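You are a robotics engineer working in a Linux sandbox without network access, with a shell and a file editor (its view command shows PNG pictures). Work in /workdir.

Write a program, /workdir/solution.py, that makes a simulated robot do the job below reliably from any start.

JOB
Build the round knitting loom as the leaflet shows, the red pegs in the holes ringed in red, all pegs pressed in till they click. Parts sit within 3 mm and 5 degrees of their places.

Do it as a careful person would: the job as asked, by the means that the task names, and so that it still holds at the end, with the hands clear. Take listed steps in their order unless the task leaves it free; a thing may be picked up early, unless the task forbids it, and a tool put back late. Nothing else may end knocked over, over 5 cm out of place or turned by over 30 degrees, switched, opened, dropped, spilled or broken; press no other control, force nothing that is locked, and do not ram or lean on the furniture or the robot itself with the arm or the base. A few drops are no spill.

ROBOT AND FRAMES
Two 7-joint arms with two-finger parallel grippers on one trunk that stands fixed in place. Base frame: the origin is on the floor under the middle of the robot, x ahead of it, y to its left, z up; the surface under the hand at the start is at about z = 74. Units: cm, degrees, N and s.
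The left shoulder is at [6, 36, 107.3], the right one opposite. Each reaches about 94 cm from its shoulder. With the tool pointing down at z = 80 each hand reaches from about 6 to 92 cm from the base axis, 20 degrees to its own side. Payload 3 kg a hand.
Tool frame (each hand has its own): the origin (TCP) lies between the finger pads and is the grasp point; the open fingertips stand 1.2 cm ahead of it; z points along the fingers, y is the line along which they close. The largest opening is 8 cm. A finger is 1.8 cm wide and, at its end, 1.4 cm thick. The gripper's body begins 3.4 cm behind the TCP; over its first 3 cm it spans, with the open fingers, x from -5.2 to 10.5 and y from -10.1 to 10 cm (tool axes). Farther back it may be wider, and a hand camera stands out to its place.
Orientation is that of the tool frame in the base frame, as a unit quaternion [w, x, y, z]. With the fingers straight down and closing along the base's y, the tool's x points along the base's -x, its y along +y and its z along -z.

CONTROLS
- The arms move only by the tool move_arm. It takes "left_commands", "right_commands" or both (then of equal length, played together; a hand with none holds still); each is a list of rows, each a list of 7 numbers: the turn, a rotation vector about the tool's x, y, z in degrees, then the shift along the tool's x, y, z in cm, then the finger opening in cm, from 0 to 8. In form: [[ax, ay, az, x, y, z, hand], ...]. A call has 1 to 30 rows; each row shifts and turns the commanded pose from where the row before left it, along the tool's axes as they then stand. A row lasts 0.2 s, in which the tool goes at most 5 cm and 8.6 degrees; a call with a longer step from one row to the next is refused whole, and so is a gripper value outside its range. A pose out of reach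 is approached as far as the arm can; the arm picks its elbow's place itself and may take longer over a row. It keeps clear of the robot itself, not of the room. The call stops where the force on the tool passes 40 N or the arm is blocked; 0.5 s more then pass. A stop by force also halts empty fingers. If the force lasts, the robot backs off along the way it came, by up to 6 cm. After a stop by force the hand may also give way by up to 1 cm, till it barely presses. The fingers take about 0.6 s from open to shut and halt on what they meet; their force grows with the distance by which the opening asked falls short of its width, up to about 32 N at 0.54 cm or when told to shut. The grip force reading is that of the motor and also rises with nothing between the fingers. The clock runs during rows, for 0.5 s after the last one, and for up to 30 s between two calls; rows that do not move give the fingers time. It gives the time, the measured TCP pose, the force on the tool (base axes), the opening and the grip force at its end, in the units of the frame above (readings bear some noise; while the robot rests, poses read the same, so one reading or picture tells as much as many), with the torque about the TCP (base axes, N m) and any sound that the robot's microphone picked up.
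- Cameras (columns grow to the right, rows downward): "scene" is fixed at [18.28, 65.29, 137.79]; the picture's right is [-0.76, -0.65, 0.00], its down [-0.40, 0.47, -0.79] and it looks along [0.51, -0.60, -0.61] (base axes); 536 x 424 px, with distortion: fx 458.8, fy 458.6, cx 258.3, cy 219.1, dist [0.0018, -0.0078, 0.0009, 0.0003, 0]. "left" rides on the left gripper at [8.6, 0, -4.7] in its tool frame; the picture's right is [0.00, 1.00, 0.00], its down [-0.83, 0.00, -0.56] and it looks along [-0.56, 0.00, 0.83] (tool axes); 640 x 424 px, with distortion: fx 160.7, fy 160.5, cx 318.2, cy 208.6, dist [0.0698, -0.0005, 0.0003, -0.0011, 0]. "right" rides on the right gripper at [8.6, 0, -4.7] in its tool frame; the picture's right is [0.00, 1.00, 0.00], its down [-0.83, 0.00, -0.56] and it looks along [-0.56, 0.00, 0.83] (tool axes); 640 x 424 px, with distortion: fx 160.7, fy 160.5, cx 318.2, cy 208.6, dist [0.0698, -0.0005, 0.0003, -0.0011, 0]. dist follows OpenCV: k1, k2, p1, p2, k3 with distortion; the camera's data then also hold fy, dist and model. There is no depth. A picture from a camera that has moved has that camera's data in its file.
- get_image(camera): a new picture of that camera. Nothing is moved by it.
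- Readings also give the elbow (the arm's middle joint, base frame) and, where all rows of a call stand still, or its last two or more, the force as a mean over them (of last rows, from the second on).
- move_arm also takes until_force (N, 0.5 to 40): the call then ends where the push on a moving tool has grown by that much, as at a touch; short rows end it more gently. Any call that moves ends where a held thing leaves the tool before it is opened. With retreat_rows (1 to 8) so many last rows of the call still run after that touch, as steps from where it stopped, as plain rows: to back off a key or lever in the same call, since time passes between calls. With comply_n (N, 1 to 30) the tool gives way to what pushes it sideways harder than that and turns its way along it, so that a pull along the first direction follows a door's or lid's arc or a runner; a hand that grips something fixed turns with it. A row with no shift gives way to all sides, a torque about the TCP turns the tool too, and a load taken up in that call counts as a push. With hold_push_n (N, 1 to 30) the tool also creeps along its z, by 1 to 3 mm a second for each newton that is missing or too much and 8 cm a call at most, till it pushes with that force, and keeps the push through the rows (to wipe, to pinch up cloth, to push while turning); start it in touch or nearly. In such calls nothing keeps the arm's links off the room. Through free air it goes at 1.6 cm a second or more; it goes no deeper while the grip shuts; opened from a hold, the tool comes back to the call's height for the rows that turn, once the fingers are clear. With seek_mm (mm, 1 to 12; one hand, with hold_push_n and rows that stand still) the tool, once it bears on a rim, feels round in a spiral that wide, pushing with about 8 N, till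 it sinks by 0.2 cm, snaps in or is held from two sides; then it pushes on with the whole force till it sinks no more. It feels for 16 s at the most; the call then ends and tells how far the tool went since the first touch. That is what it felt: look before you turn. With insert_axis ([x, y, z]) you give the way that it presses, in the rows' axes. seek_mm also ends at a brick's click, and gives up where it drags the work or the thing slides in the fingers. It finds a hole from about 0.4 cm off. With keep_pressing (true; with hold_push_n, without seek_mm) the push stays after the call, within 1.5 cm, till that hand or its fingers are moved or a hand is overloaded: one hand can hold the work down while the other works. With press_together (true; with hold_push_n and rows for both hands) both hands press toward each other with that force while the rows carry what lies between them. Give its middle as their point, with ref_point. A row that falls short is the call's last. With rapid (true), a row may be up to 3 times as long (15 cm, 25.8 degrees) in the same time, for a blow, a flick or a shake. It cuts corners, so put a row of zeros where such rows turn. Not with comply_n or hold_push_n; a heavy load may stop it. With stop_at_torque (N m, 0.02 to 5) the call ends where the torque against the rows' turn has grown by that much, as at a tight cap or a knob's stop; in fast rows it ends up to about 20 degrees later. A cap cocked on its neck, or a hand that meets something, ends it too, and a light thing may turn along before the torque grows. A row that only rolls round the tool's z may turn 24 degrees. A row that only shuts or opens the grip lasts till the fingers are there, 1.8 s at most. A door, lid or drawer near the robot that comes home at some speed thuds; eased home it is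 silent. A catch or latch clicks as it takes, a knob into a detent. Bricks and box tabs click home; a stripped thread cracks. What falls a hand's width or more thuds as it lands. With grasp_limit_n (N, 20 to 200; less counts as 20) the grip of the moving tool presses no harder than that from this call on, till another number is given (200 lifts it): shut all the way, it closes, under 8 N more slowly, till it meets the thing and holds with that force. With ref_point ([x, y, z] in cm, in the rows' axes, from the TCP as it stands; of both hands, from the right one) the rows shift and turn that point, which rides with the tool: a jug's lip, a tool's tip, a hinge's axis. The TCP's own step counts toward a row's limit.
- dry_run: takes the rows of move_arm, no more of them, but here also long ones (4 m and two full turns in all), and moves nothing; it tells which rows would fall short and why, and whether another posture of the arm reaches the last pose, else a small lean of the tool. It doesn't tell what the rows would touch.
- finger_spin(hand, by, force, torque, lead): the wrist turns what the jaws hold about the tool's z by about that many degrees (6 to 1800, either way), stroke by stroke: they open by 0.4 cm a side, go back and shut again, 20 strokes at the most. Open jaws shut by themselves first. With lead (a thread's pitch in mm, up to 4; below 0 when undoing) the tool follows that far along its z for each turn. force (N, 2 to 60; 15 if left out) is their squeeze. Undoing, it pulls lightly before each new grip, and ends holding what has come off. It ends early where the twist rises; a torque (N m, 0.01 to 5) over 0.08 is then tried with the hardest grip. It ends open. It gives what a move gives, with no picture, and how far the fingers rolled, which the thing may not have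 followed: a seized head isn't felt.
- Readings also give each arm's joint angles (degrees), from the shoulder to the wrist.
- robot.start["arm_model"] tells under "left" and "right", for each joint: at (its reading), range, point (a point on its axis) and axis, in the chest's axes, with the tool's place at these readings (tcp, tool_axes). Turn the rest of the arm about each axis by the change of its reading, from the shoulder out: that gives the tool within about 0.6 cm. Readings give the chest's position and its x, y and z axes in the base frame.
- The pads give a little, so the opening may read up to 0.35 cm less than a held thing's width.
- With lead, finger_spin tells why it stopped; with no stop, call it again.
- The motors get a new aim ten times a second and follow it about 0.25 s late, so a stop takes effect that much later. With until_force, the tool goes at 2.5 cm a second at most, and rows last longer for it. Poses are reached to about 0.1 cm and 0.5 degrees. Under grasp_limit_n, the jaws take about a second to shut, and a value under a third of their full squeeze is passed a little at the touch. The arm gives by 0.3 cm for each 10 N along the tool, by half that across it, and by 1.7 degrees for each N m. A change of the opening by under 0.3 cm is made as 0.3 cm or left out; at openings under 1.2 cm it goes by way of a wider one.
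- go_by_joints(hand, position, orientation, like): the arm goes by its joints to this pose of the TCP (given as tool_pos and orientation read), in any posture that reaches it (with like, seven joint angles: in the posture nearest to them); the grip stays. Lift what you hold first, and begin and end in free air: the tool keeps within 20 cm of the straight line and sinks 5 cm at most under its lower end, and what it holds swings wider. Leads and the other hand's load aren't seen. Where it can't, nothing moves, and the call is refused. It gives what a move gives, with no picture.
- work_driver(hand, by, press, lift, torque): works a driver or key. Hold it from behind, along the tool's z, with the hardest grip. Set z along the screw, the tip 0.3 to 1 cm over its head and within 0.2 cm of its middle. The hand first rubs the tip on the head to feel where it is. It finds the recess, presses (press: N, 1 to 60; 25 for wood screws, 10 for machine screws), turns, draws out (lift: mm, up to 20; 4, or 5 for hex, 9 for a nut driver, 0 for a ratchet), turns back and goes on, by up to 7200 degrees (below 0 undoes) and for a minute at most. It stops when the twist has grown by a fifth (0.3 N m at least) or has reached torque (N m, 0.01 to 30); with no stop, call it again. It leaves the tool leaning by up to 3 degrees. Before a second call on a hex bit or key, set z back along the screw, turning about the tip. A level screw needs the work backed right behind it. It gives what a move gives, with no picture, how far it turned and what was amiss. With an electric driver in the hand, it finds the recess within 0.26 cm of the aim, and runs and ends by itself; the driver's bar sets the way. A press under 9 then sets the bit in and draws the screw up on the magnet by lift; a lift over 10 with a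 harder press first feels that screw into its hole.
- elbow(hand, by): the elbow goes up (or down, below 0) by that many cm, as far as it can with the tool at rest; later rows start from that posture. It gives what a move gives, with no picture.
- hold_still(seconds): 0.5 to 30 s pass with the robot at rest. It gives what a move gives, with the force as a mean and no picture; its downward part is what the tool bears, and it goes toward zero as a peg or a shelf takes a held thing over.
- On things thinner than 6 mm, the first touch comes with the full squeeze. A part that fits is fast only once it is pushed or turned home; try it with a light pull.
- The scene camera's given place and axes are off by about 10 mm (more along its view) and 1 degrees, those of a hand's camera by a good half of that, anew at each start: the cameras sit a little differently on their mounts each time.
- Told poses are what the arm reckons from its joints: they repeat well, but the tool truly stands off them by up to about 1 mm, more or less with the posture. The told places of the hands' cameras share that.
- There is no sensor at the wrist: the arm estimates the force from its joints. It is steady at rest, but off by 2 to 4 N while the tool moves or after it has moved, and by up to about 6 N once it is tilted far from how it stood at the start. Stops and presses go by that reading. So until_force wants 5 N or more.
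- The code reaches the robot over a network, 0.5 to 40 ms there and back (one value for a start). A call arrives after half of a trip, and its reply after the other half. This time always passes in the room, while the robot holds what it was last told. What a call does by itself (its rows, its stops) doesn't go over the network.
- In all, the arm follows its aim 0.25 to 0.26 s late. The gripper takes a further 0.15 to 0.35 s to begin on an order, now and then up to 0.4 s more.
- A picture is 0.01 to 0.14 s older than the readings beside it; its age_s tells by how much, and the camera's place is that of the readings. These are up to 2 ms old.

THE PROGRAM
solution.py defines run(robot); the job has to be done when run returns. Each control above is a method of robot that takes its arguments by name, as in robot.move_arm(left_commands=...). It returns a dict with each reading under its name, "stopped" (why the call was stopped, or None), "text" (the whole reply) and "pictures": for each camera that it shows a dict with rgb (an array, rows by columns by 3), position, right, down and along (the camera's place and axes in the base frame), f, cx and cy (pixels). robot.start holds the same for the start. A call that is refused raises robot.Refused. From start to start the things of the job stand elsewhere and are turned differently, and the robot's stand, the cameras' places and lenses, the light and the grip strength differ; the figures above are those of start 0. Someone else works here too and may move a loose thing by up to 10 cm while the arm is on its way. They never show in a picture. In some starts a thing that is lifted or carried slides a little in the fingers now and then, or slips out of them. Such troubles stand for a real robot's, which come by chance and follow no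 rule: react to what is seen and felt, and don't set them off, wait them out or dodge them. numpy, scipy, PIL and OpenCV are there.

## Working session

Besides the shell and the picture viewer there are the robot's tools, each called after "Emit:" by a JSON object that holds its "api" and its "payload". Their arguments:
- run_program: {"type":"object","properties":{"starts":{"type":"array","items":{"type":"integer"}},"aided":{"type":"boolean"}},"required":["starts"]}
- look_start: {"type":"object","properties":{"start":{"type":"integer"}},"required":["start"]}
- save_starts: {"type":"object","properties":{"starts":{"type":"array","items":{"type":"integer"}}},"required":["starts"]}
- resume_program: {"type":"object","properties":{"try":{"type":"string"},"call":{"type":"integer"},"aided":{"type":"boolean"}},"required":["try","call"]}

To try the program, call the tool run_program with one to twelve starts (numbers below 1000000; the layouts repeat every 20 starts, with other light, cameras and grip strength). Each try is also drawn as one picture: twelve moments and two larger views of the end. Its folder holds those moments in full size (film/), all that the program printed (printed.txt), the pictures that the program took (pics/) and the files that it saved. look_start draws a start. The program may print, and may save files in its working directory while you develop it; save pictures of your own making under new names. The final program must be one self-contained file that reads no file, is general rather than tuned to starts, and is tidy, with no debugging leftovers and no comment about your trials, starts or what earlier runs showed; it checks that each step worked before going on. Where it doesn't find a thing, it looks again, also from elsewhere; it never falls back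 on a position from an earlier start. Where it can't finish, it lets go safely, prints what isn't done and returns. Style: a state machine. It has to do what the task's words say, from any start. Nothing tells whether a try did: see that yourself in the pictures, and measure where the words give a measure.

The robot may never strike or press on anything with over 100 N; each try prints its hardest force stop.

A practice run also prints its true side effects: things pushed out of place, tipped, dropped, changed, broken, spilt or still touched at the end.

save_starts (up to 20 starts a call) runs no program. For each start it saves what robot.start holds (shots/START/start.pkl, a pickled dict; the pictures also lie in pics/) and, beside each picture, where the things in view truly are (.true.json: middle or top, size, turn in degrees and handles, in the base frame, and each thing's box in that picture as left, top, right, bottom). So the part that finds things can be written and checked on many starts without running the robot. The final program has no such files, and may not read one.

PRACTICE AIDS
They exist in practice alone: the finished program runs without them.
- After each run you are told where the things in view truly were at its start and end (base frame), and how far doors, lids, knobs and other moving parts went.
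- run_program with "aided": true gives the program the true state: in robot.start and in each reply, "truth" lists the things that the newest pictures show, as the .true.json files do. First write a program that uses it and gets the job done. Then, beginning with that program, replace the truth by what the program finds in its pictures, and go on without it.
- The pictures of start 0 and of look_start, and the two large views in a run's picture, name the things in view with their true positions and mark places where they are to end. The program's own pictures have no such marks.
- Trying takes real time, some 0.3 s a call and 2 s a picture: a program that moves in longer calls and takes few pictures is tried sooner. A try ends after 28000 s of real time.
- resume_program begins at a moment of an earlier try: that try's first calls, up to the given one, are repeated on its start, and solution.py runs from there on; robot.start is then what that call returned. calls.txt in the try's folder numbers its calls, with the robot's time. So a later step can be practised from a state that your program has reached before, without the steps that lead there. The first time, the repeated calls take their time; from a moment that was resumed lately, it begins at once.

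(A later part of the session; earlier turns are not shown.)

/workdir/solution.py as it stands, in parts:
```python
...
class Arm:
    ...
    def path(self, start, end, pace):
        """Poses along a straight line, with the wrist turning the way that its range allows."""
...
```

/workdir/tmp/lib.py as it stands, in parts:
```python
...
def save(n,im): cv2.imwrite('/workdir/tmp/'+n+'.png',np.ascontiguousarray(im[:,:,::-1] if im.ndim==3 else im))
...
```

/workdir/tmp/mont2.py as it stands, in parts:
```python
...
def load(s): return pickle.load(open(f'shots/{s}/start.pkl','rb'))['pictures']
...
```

```bash
cd /workdir && cat > tmp/picseq.py <<'EOF'
import glob, sys, json, os
for r in sorted(glob.glob(sys.argv[1])):
    out=[]
    for p in sorted(glob.glob(r+'/pics/*.json')):
        if 'true' in p: continue
        n=os.path.basename(p)[:-5]
        if n.startswith('000') or 'scene' in n: continue
        j=json.load(open(p)); pos=j['position']
        out.append((n.split('_')[1][0], int(n.split('_')[0]), pos))
    L=[o for o in out if o[0]=='l']; R=[o for o in out if o[0]=='r']
    print(r, 'left',len(L),'right',len(R))
    print('  L', ' '.join('%d,%d,%d'%tuple(round(v) for v in o[2]) for o in L))
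    print('  Rz', ' '.join('%s%d'%('h' if o[2][1]<-10 else '', round(o[2][2])) for o in R))
EOF
python tmp/picseq.py 'runs/034_*'; cmp solution.py runs/034_start36750/solution.py && echo same-as-run
```

```text
runs/034_start25639 left 36 right 38
  L 40,8,112 63,4,96 59,-2,91 66,10,91 57,29,94 74,30,94 58,37,88 58,37,81 75,11,91 75,11,85 75,11,91 65,37,88 65,37,81 76,-6,91 76,-6,85 76,-6,91 72,37,88 72,37,81 57,29,94 73,30,94 68,33,88 68,33,81 57,10,91 57,11,85 57,10,91 92,27,88 92,27,81 57,29,94 73,30,94 92,27,88 92,27,81 57,9,92 57,9,86 58,9,92 55,-1,90 54,-2,89
  Rz 96 91 91 h100 h91 92 h91 91 h92 92 h91 h91 h91 92 h91 92 h91 91 h91 92 h91 92 h91 92 h91 91 h91 92 h91 91 h91 h92 h91 h91 h91 92 97 97
runs/034_start26740 left 32 right 38
  L 40,8,112 62,7,96 58,0,91 65,13,91 56,36,94 72,34,94 54,28,88 54,28,81 69,-6,91 69,-6,85 69,-6,91 63,44,88 63,44,81 56,36,94 72,34,94 73,42,88 74,42,81 64,18,91 63,18,85 63,17,91 62,36,88 62,37,81 68,-6,91 69,-6,85 69,-6,91 75,44,88 75,44,82 63,18,91 63,18,85 63,17,91 54,6,89 51,4,89
  Rz 96 91 91 h100 h91 91 h91 92 h91 92 h91 h91 h91 92 h91 91 h91 91 h91 91 h91 92 h91 92 h91 92 h91 91 h91 91 h91 92 h91 91 h91 92 97 97
runs/034_start27841 left 33 right 38
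  L 40,8,112 63,-2,96 64,-11,91 72,1,91 59,-3,90 54,2,90 56,30,94 72,32,94 55,38,88 55,38,81 75,7,91 75,7,86 74,7,92 62,39,88 62,39,81 57,8,91 57,8,85 57,8,91 71,22,88 71,22,81 56,-10,91 56,-10,85 56,-10,91 93,33,88 56,30,94 72,32,94 94,37,91 59,26,88 59,19,88 59,19,81 56,7,91 57,7,86 57,7,91
  Rz 96 91 91 h100 h91 h92 h91 91 h91 92 h91 h91 h91 92 h91 91 h91 91 h91 92 h91 91 h91 92 h91 91 h91 92 h91 92 h91 92 h91 h92 h91 91 97 97
runs/034_start28942 left 36 right 38
  L 40,8,112 58,0,96 53,-6,91 62,6,91 55,8,89 56,10,90 56,27,94 72,27,94 56,35,88 56,35,81 57,24,94 71,22,94 70,35,88 70,35,81 71,7,91 71,7,85 71,7,91 57,29,89 56,29,83 54,9,91 54,9,86 54,9,91 63,18,88 63,18,81 56,27,94 72,27,94 60,12,88 60,12,81 52,-9,91 52,-9,85 52,-8,91 91,30,86 92,31,80 55,10,91 55,10,85 55,10,91
  Rz 96 91 91 h100 h91 92 h91 91 h91 92 h91 92 h91 92 h91 91 h91 92 h91 91 h91 92 h92 92 h91 91 h91 92 h91 91 h91 91 h91 92 h91 92 97 97
runs/034_start29043 left 32 right 39
  L 40,8,112 68,7,96 70,-2,91 76,11,91 68,9,89 54,11,90 66,33,94 76,32,94 67,42,88 67,42,81 74,12,91 74,11,86 74,12,92 74,41,88 74,41,81 57,15,91 57,15,86 57,15,91 81,40,88 81,40,81 70,-6,91 70,-6,85 70,-5,91 90,34,91 70,31,86 67,22,88 67,23,81 57,15,91 57,15,85 57,15,91 53,-1,90 53,-3,90
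  Rz 96 91 91 h100 h91 91 h91 92 h91 91 h92 92 h91 91 h91 91 h91 91 h91 h91 h91 h91 h91 91 h91 91 h91 91 h91 91 h91 91 h92 92 h92 92 97 97 97
runs/034_start30144 left 27 right 40
  L 40,8,112 52,15,96 48,8,91 54,21,91 56,41,94 72,41,94 52,35,88 52,35,81 65,20,91 65,20,85 64,20,91 63,50,88 63,50,81 48,23,91 47,23,85 47,23,91 70,50,88 70,50,81 61,3,91 62,3,85 62,3,91 86,55,87 87,55,87 87,55,80 46,21,91 45,21,85 46,21,91
  Rz 96 91 91 h100 h91 91 h91 91 h91 91 h91 92 h91 91 h91 91 h91 92 h91 91 h91 91 h91 91 h91 91 h91 91 91 91 h91 91 h91 92 91 91 97 97 97 97
runs/034_start31245 left 28 right 39
  L 40,8,112 57,11,96 54,5,91 60,18,91 57,39,94 73,39,94 50,39,88 50,39,81 60,-2,91 61,-2,85 60,-2,91 63,47,88 63,47,81 63,23,91 63,23,85 62,23,91 70,48,88 70,47,81 49,12,91 49,12,85 49,12,91 74,45,88 74,45,81 60,-2,90 60,-2,84 61,-2,90 49,8,89 48,6,89
  Rz 96 91 91 h100 h91 92 h91 91 h91 91 h91 92 h91 92 h91 92 h91 92 h91 92 h91 92 h91 92 91 91 h91 91 h91 91 h91 92 h91 92 h91 92 97 97 97
runs/034_start32346 left 26 right 39
  L 40,8,112 59,-3,96 55,-10,91 64,2,91 60,24,94 74,27,94 59,31,88 59,31,81 74,-3,91 74,-2,85 74,-2,91 66,33,88 66,33,81 59,6,91 59,6,85 59,6,91 73,34,88 73,34,81 66,-18,91 66,-18,85 66,-17,91 80,35,88 80,35,81 50,-10,91 51,-10,85 51,-10,91
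  Rz 96 h91 91 h100 h91 91 h91 92 h91 h92 h91 h92 h91 92 h91 91 h91 91 h91 92 h91 91 h91 h92 h91 h91 h91 h91 h91 h92 h91 h92 h91 h92 h91 h92 97 h97 97
runs/034_start33447 left 32 right 38
  L 40,8,112 68,9,96 68,1,91 74,14,91 64,10,90 53,7,90 63,35,94 75,34,94 63,26,88 62,26,81 69,-8,91 69,-8,85 69,-7,91 70,43,88 70,43,81 61,16,91 61,16,85 61,15,91 77,42,88 77,42,81 69,-8,91 69,-8,85 69,-7,90 94,41,92 65,30,87 64,24,88 64,24,81 61,16,91 61,16,85 61,16,91 53,2,90 53,-1,89
  Rz 96 91 91 h100 h91 91 h91 91 h91 h92 h91 h92 h91 92 h91 91 h91 92 h91 92 h91 91 h91 91 h91 92 h91 92 h91 92 h91 h92 h91 91 h92 92 97 97
runs/034_start34548 left 28 right 38
  L 40,8,112 56,3,96 52,-3,91 60,9,91 49,6,90 47,8,89 53,34,94 71,37,94 52,41,88 52,41,81 64,13,91 64,13,85 64,13,91 58,42,88 58,42,81 68,-4,91 68,-4,85 68,-4,91 65,44,88 65,44,81 47,9,91 47,9,85 47,9,91 90,41,87 90,41,80 47,8,91 47,8,85 47,8,91
  Rz 96 91 91 h100 h91 91 h91 91 h91 h91 h91 91 h91 92 h91 92 h91 91 h91 92 h91 91 h91 91 h91 h92 h91 92 h91 92 h91 92 h91 91 h91 92 97 97
runs/034_start35649 left 32 right 39
  L 40,8,112 67,14,96 68,6,91 73,20,91 65,14,89 52,10,89 66,40,94 76,38,94 74,48,88 74,48,81 72,16,91 72,16,85 72,16,91 80,31,88 80,31,81 56,-3,91 56,-3,85 56,-2,91 63,43,88 63,43,81 53,14,91 53,14,85 53,13,91 93,49,92 65,31,88 67,29,88 68,29,81 54,15,91 54,15,85 54,15,91 53,1,89 53,-3,90
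  Rz 96 91 91 h100 h91 92 h91 92 h91 h92 h92 92 h91 92 h91 91 h91 91 h91 92 h91 92 h91 92 h91 91 h91 91 h91 91 h92 92 h91 91 h92 92 97 97 97
runs/034_start36750 left 27 right 39
  L 40,8,112 54,7,96 50,1,91 57,13,91 55,34,94 71,33,94 54,50,88 54,50,81 70,5,91 70,5,85 69,6,91 62,42,88 57,43,88 56,43,81 57,18,91 57,18,85 56,17,90 69,25,88 69,24,81 45,4,91 45,4,85 45,5,91 77,41,87 77,41,82 45,3,91 45,3,85 46,3,91
  Rz 96 91 91 h100 h91 91 93 h91 92 h91 h92 h91 92 h91 92 h91 91 h91 92 h91 92 h91 h92 h91 92 h91 h92 h91 92 h91 91 h91 92 h91 92 h91 92 97 97
same-as-run
```

```bash
cd /workdir && cat > tmp/ev.py <<'EOF'
import glob, json, os
from PIL import Image, ImageDraw
rows=[]
for r in ['runs/034_start25639','runs/034_start26740','runs/034_start28942']:
    L=[p for p in sorted(glob.glob(r+'/pics/*_left.png')) if not os.path.basename(p).startswith('000')]
    z=[json.load(open(p[:-4]+'.json'))['position'][2] for p in L]
    calls=[l.split() for l in open(r+'/calls.txt') if l[0].isdigit()]
    imgs=[i for i,c in enumerate(calls) if c[-1]=='get_image']
    allp=[p for p in sorted(glob.glob(r+'/pics/*.png')) if not os.path.basename(p).startswith('000')]
    for i in range(len(L)-2):
        if z[i]<83.5 and z[i+1]>93:
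            rows.append([L[i-1],L[i],L[i+1],L[i+2]])
            k=imgs[allp.index(L[i])]
            print(r, os.path.basename(L[i]), [(c[0],c[1],c[-1][:4]) for c in calls[k:k+7]])
sheet=Image.new('RGB',(480*4,318*len(rows)))
for y,row in enumerate(rows):
    for x,p in enumerate(row):
        im=Image.open(p).convert('RGB').resize((480,318)); ImageDraw.Draw(im).text((4,4),p[5:],fill=(255,255,0)); sheet.paste(im,(480*x,318*y))
sheet.save('tmp/ev034.png')
EOF
python tmp/ev.py; sed -n 34,43p runs/033_start19033/calls.txt
```

```text
runs/034_start25639 077_left.png [('61', '101.6', 'get_'), ('62', '103.3', 'move'), ('63', '104.8', 'move'), ('64', '106.0', 'move'), ('65', '107.3', 'move'), ('66', '108.4', 'move'), ('67', '110.5', 'move')]
runs/034_start25639 114_left.png [('93', '149.0', 'get_'), ('94', '150.4', 'move'), ('95', '151.9', 'move'), ('96', '153.1', 'move'), ('97', '159.2', 'move'), ('98', '159.2', 'get_'), ('99', '161.3', 'move')]
runs/034_start26740 056_left.png [('44', '82.4', 'get_'), ('45', '84.3', 'move'), ('46', '85.9', 'move'), ('47', '87.1', 'move'), ('48', '88.4', 'move'), ('49', '89.6', 'move'), ('50', '92.3', 'move')]
runs/034_start28942 045_left.png [('36', '67.8', 'get_'), ('37', '69.4', 'move'), ('38', '70.7', 'move'), ('39', '71.8', 'move'), ('40', '73.2', 'move'), ('41', '74.3', 'move'), ('42', '78.5', 'move')]
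runs/034_start28942 105_left.png [('85', '141.4', 'get_'), ('86', '143.0', 'move'), ('87', '144.4', 'move'), ('88', '145.6', 'move'), ('89', '146.9', 'move'), ('90', '148.1', 'move'), ('91', '150.8', 'move')]
34 67.4 s move_arm
35 69.0 s move_arm
36 69.0 s get_image
37 70.4 s move_arm
38 71.8 s move_arm
39 72.9 s move_arm
40 77.4 s move_arm
41 77.4 s get_image
42 80.5 s move_arm
43 80.6 s get_image
```

View /workdir/tmp/ev034.png

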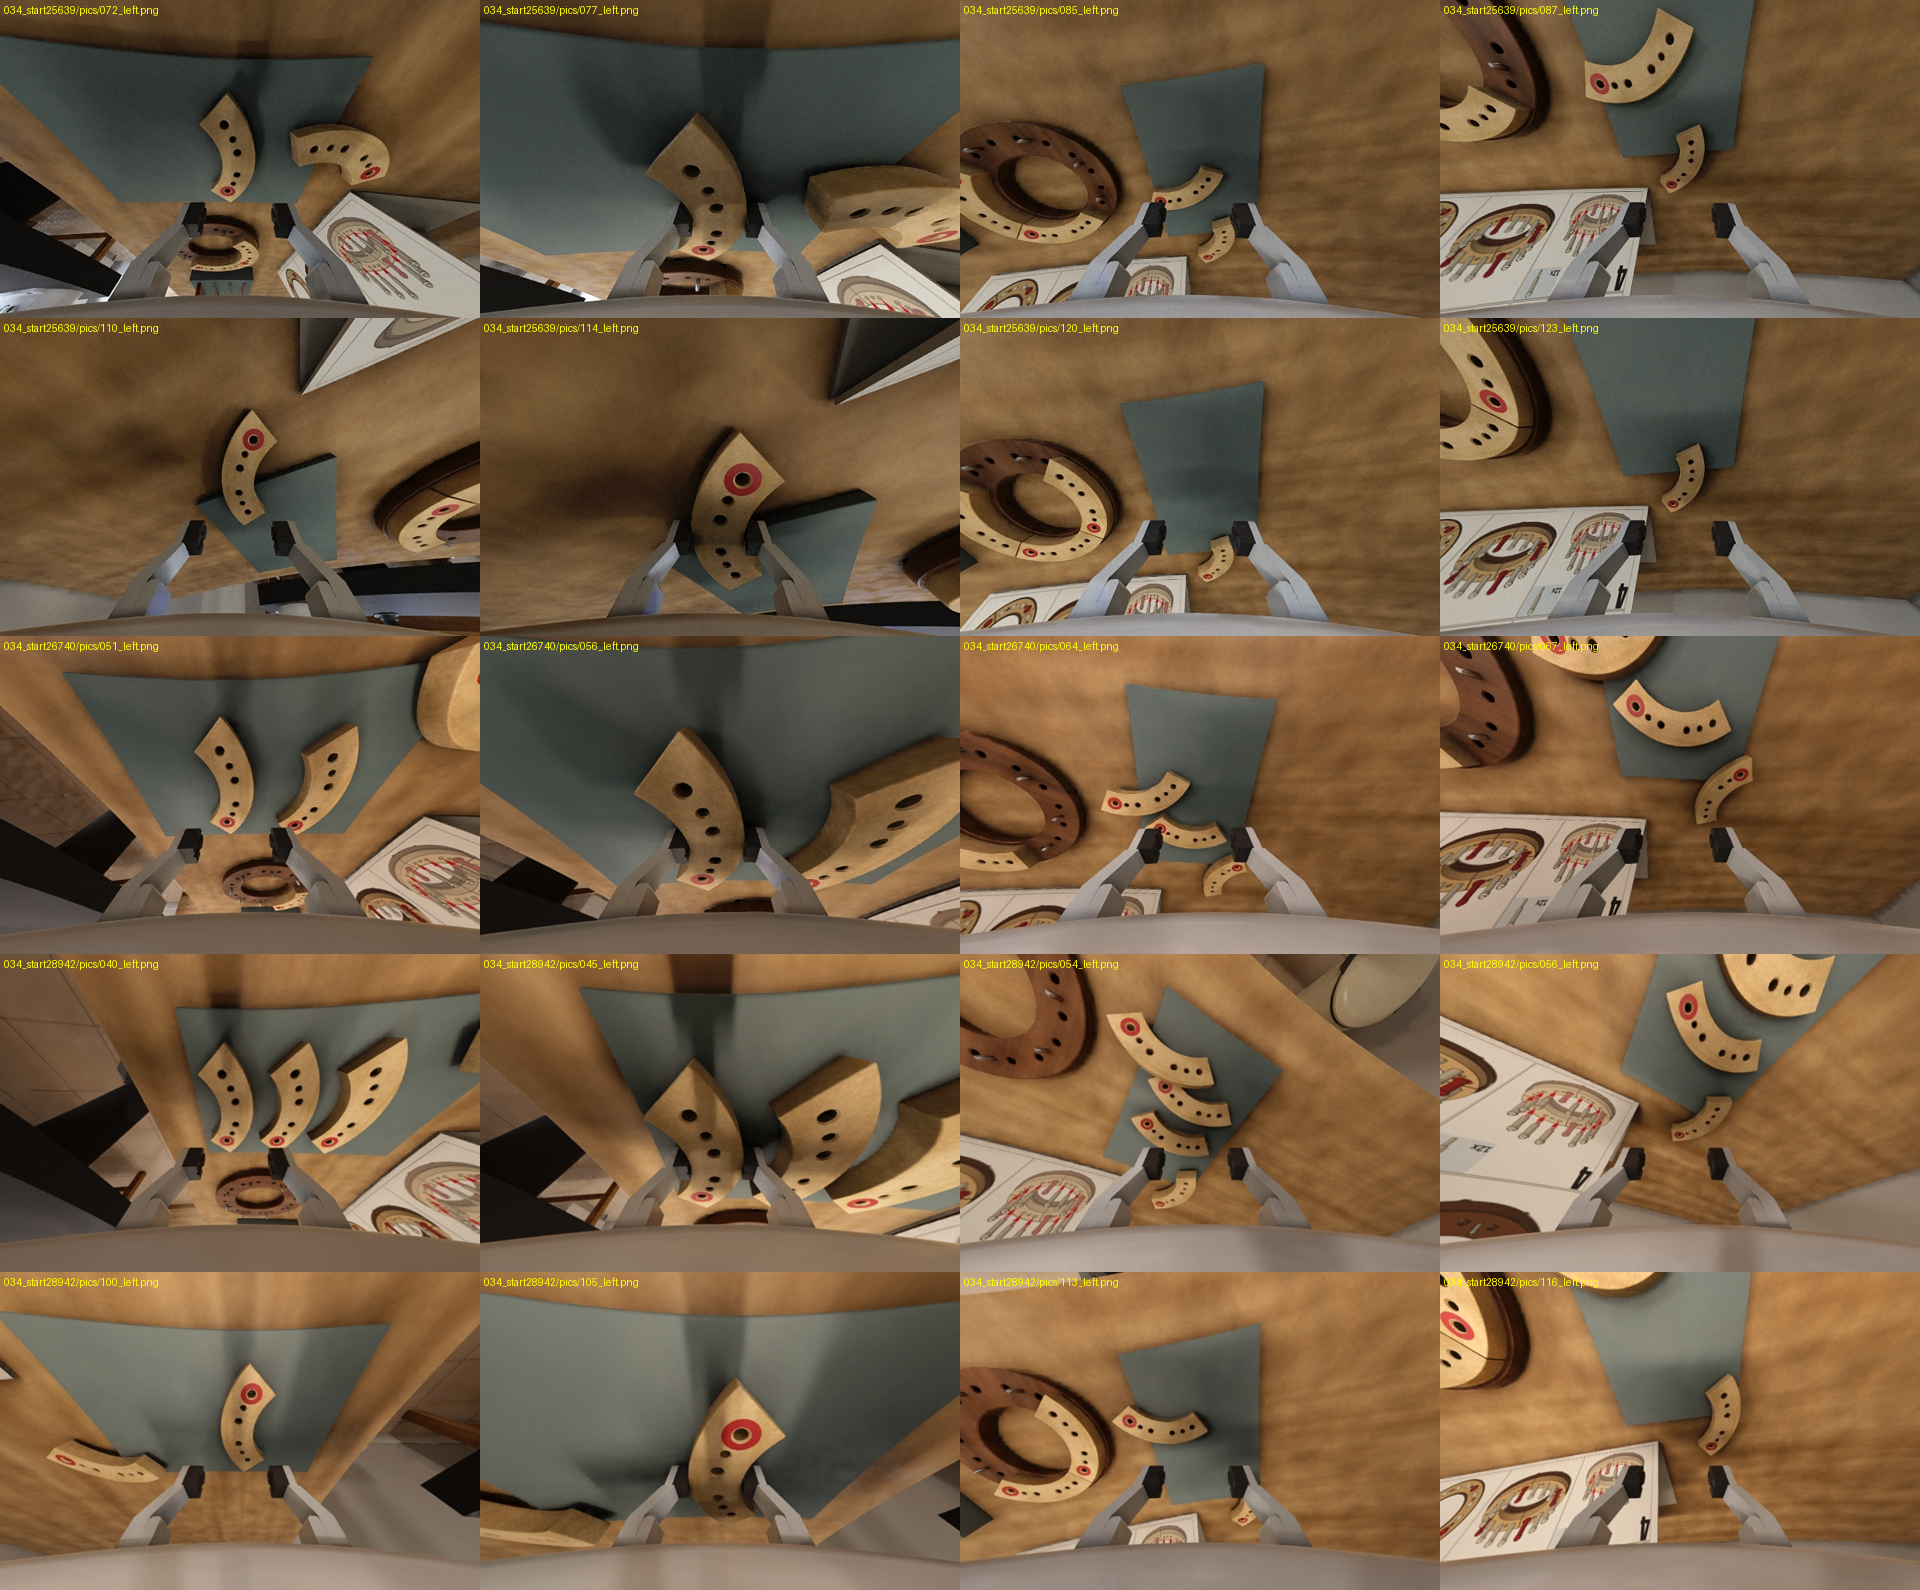

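```bash
cd /workdir && python - <<'EOF'
import glob, json, os
from PIL import Image, ImageDraw
r='runs/034_start36750'
R=[p for p in sorted(glob.glob(r+'/pics/*_right.png')) if not os.path.basename(p).startswith('000')]
allp=[p for p in sorted(glob.glob(r+'/pics/*.png')) if not os.path.basename(p).startswith('000')]
calls=[l.split() for l in open(r+'/calls.txt') if l[0].isdigit()]
imgs=[i for i,c in enumerate(calls) if c[-1]=='get_image']
sel=R[4:9]
for p in sel: print(p, [round(v,1) for v in json.load(open(p[:-4]+'.json'))['position']], calls[imgs[allp.index(p)]][:2])
a,b=imgs[allp.index(sel[1])],imgs[allp.index(sel[3])]
print([(c[0],c[1],c[-1][:4]) for c in calls[a:b+1]])
sheet=Image.new('RGB',(640*3,424))
for x,p in enumerate([sel[1],sel[2],sel[4]]):
    im=Image.open(p).convert('RGB'); ImageDraw.Draw(im).text((4,4),p[5:],fill=(255,255,0)); sheet.paste(im,(640*x,0))
sheet.save('tmp/ev034b.png')
EOF
cmp solution.py dev/final_034.py && echo final-in-place
```

```text
runs/034_start36750/pics/119_right.png [52.3, -23.9, 91.3] ['97', '176.1']
runs/034_start36750/pics/126_right.png [52.4, 5.1, 91.5] ['103', '186.4']
runs/034_start36750/pics/136_right.png [52.6, 5.1, 93.4] ['112', '199.6']
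runs/034_start36750/pics/141_right.png [59.0, -35.8, 91.5] ['116', '210.2']
runs/034_start36750/pics/148_right.png [46.1, -5.0, 91.7] ['122', '221.1']
[('103', '186.4', 'get_'), ('104', '187.9', 'move'), ('105', '190.5', 'move'), ('106', '192.6', 'move'), ('107', '194.4', 'move'), ('108', '195.8', 'move'), ('109', '197.1', 'move'), ('110', '198.4', 'move'), ('111', '199.6', 'move'), ('112', '199.6', 'get_'), ('113', '205.5', 'move'), ('114', '206.8', 'move'), ('115', '210.2', 'move'), ('116', '210.2', 'get_')]
final-in-place
```

View /workdir/tmp/ev034b.png

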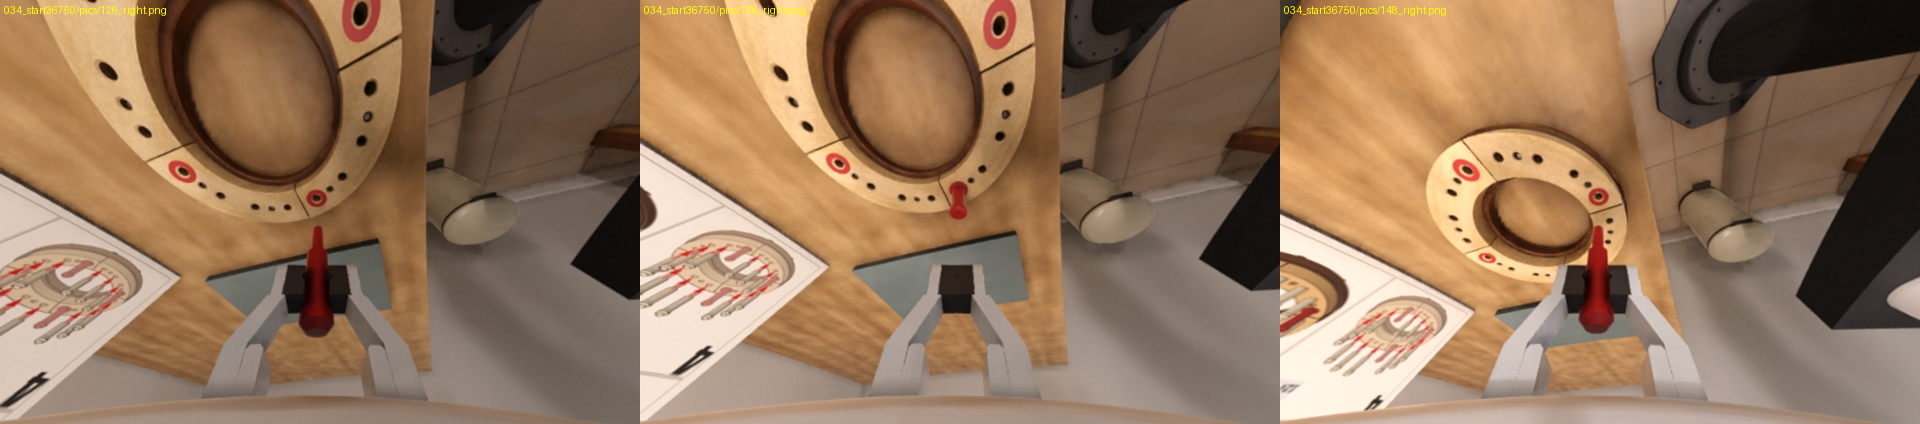

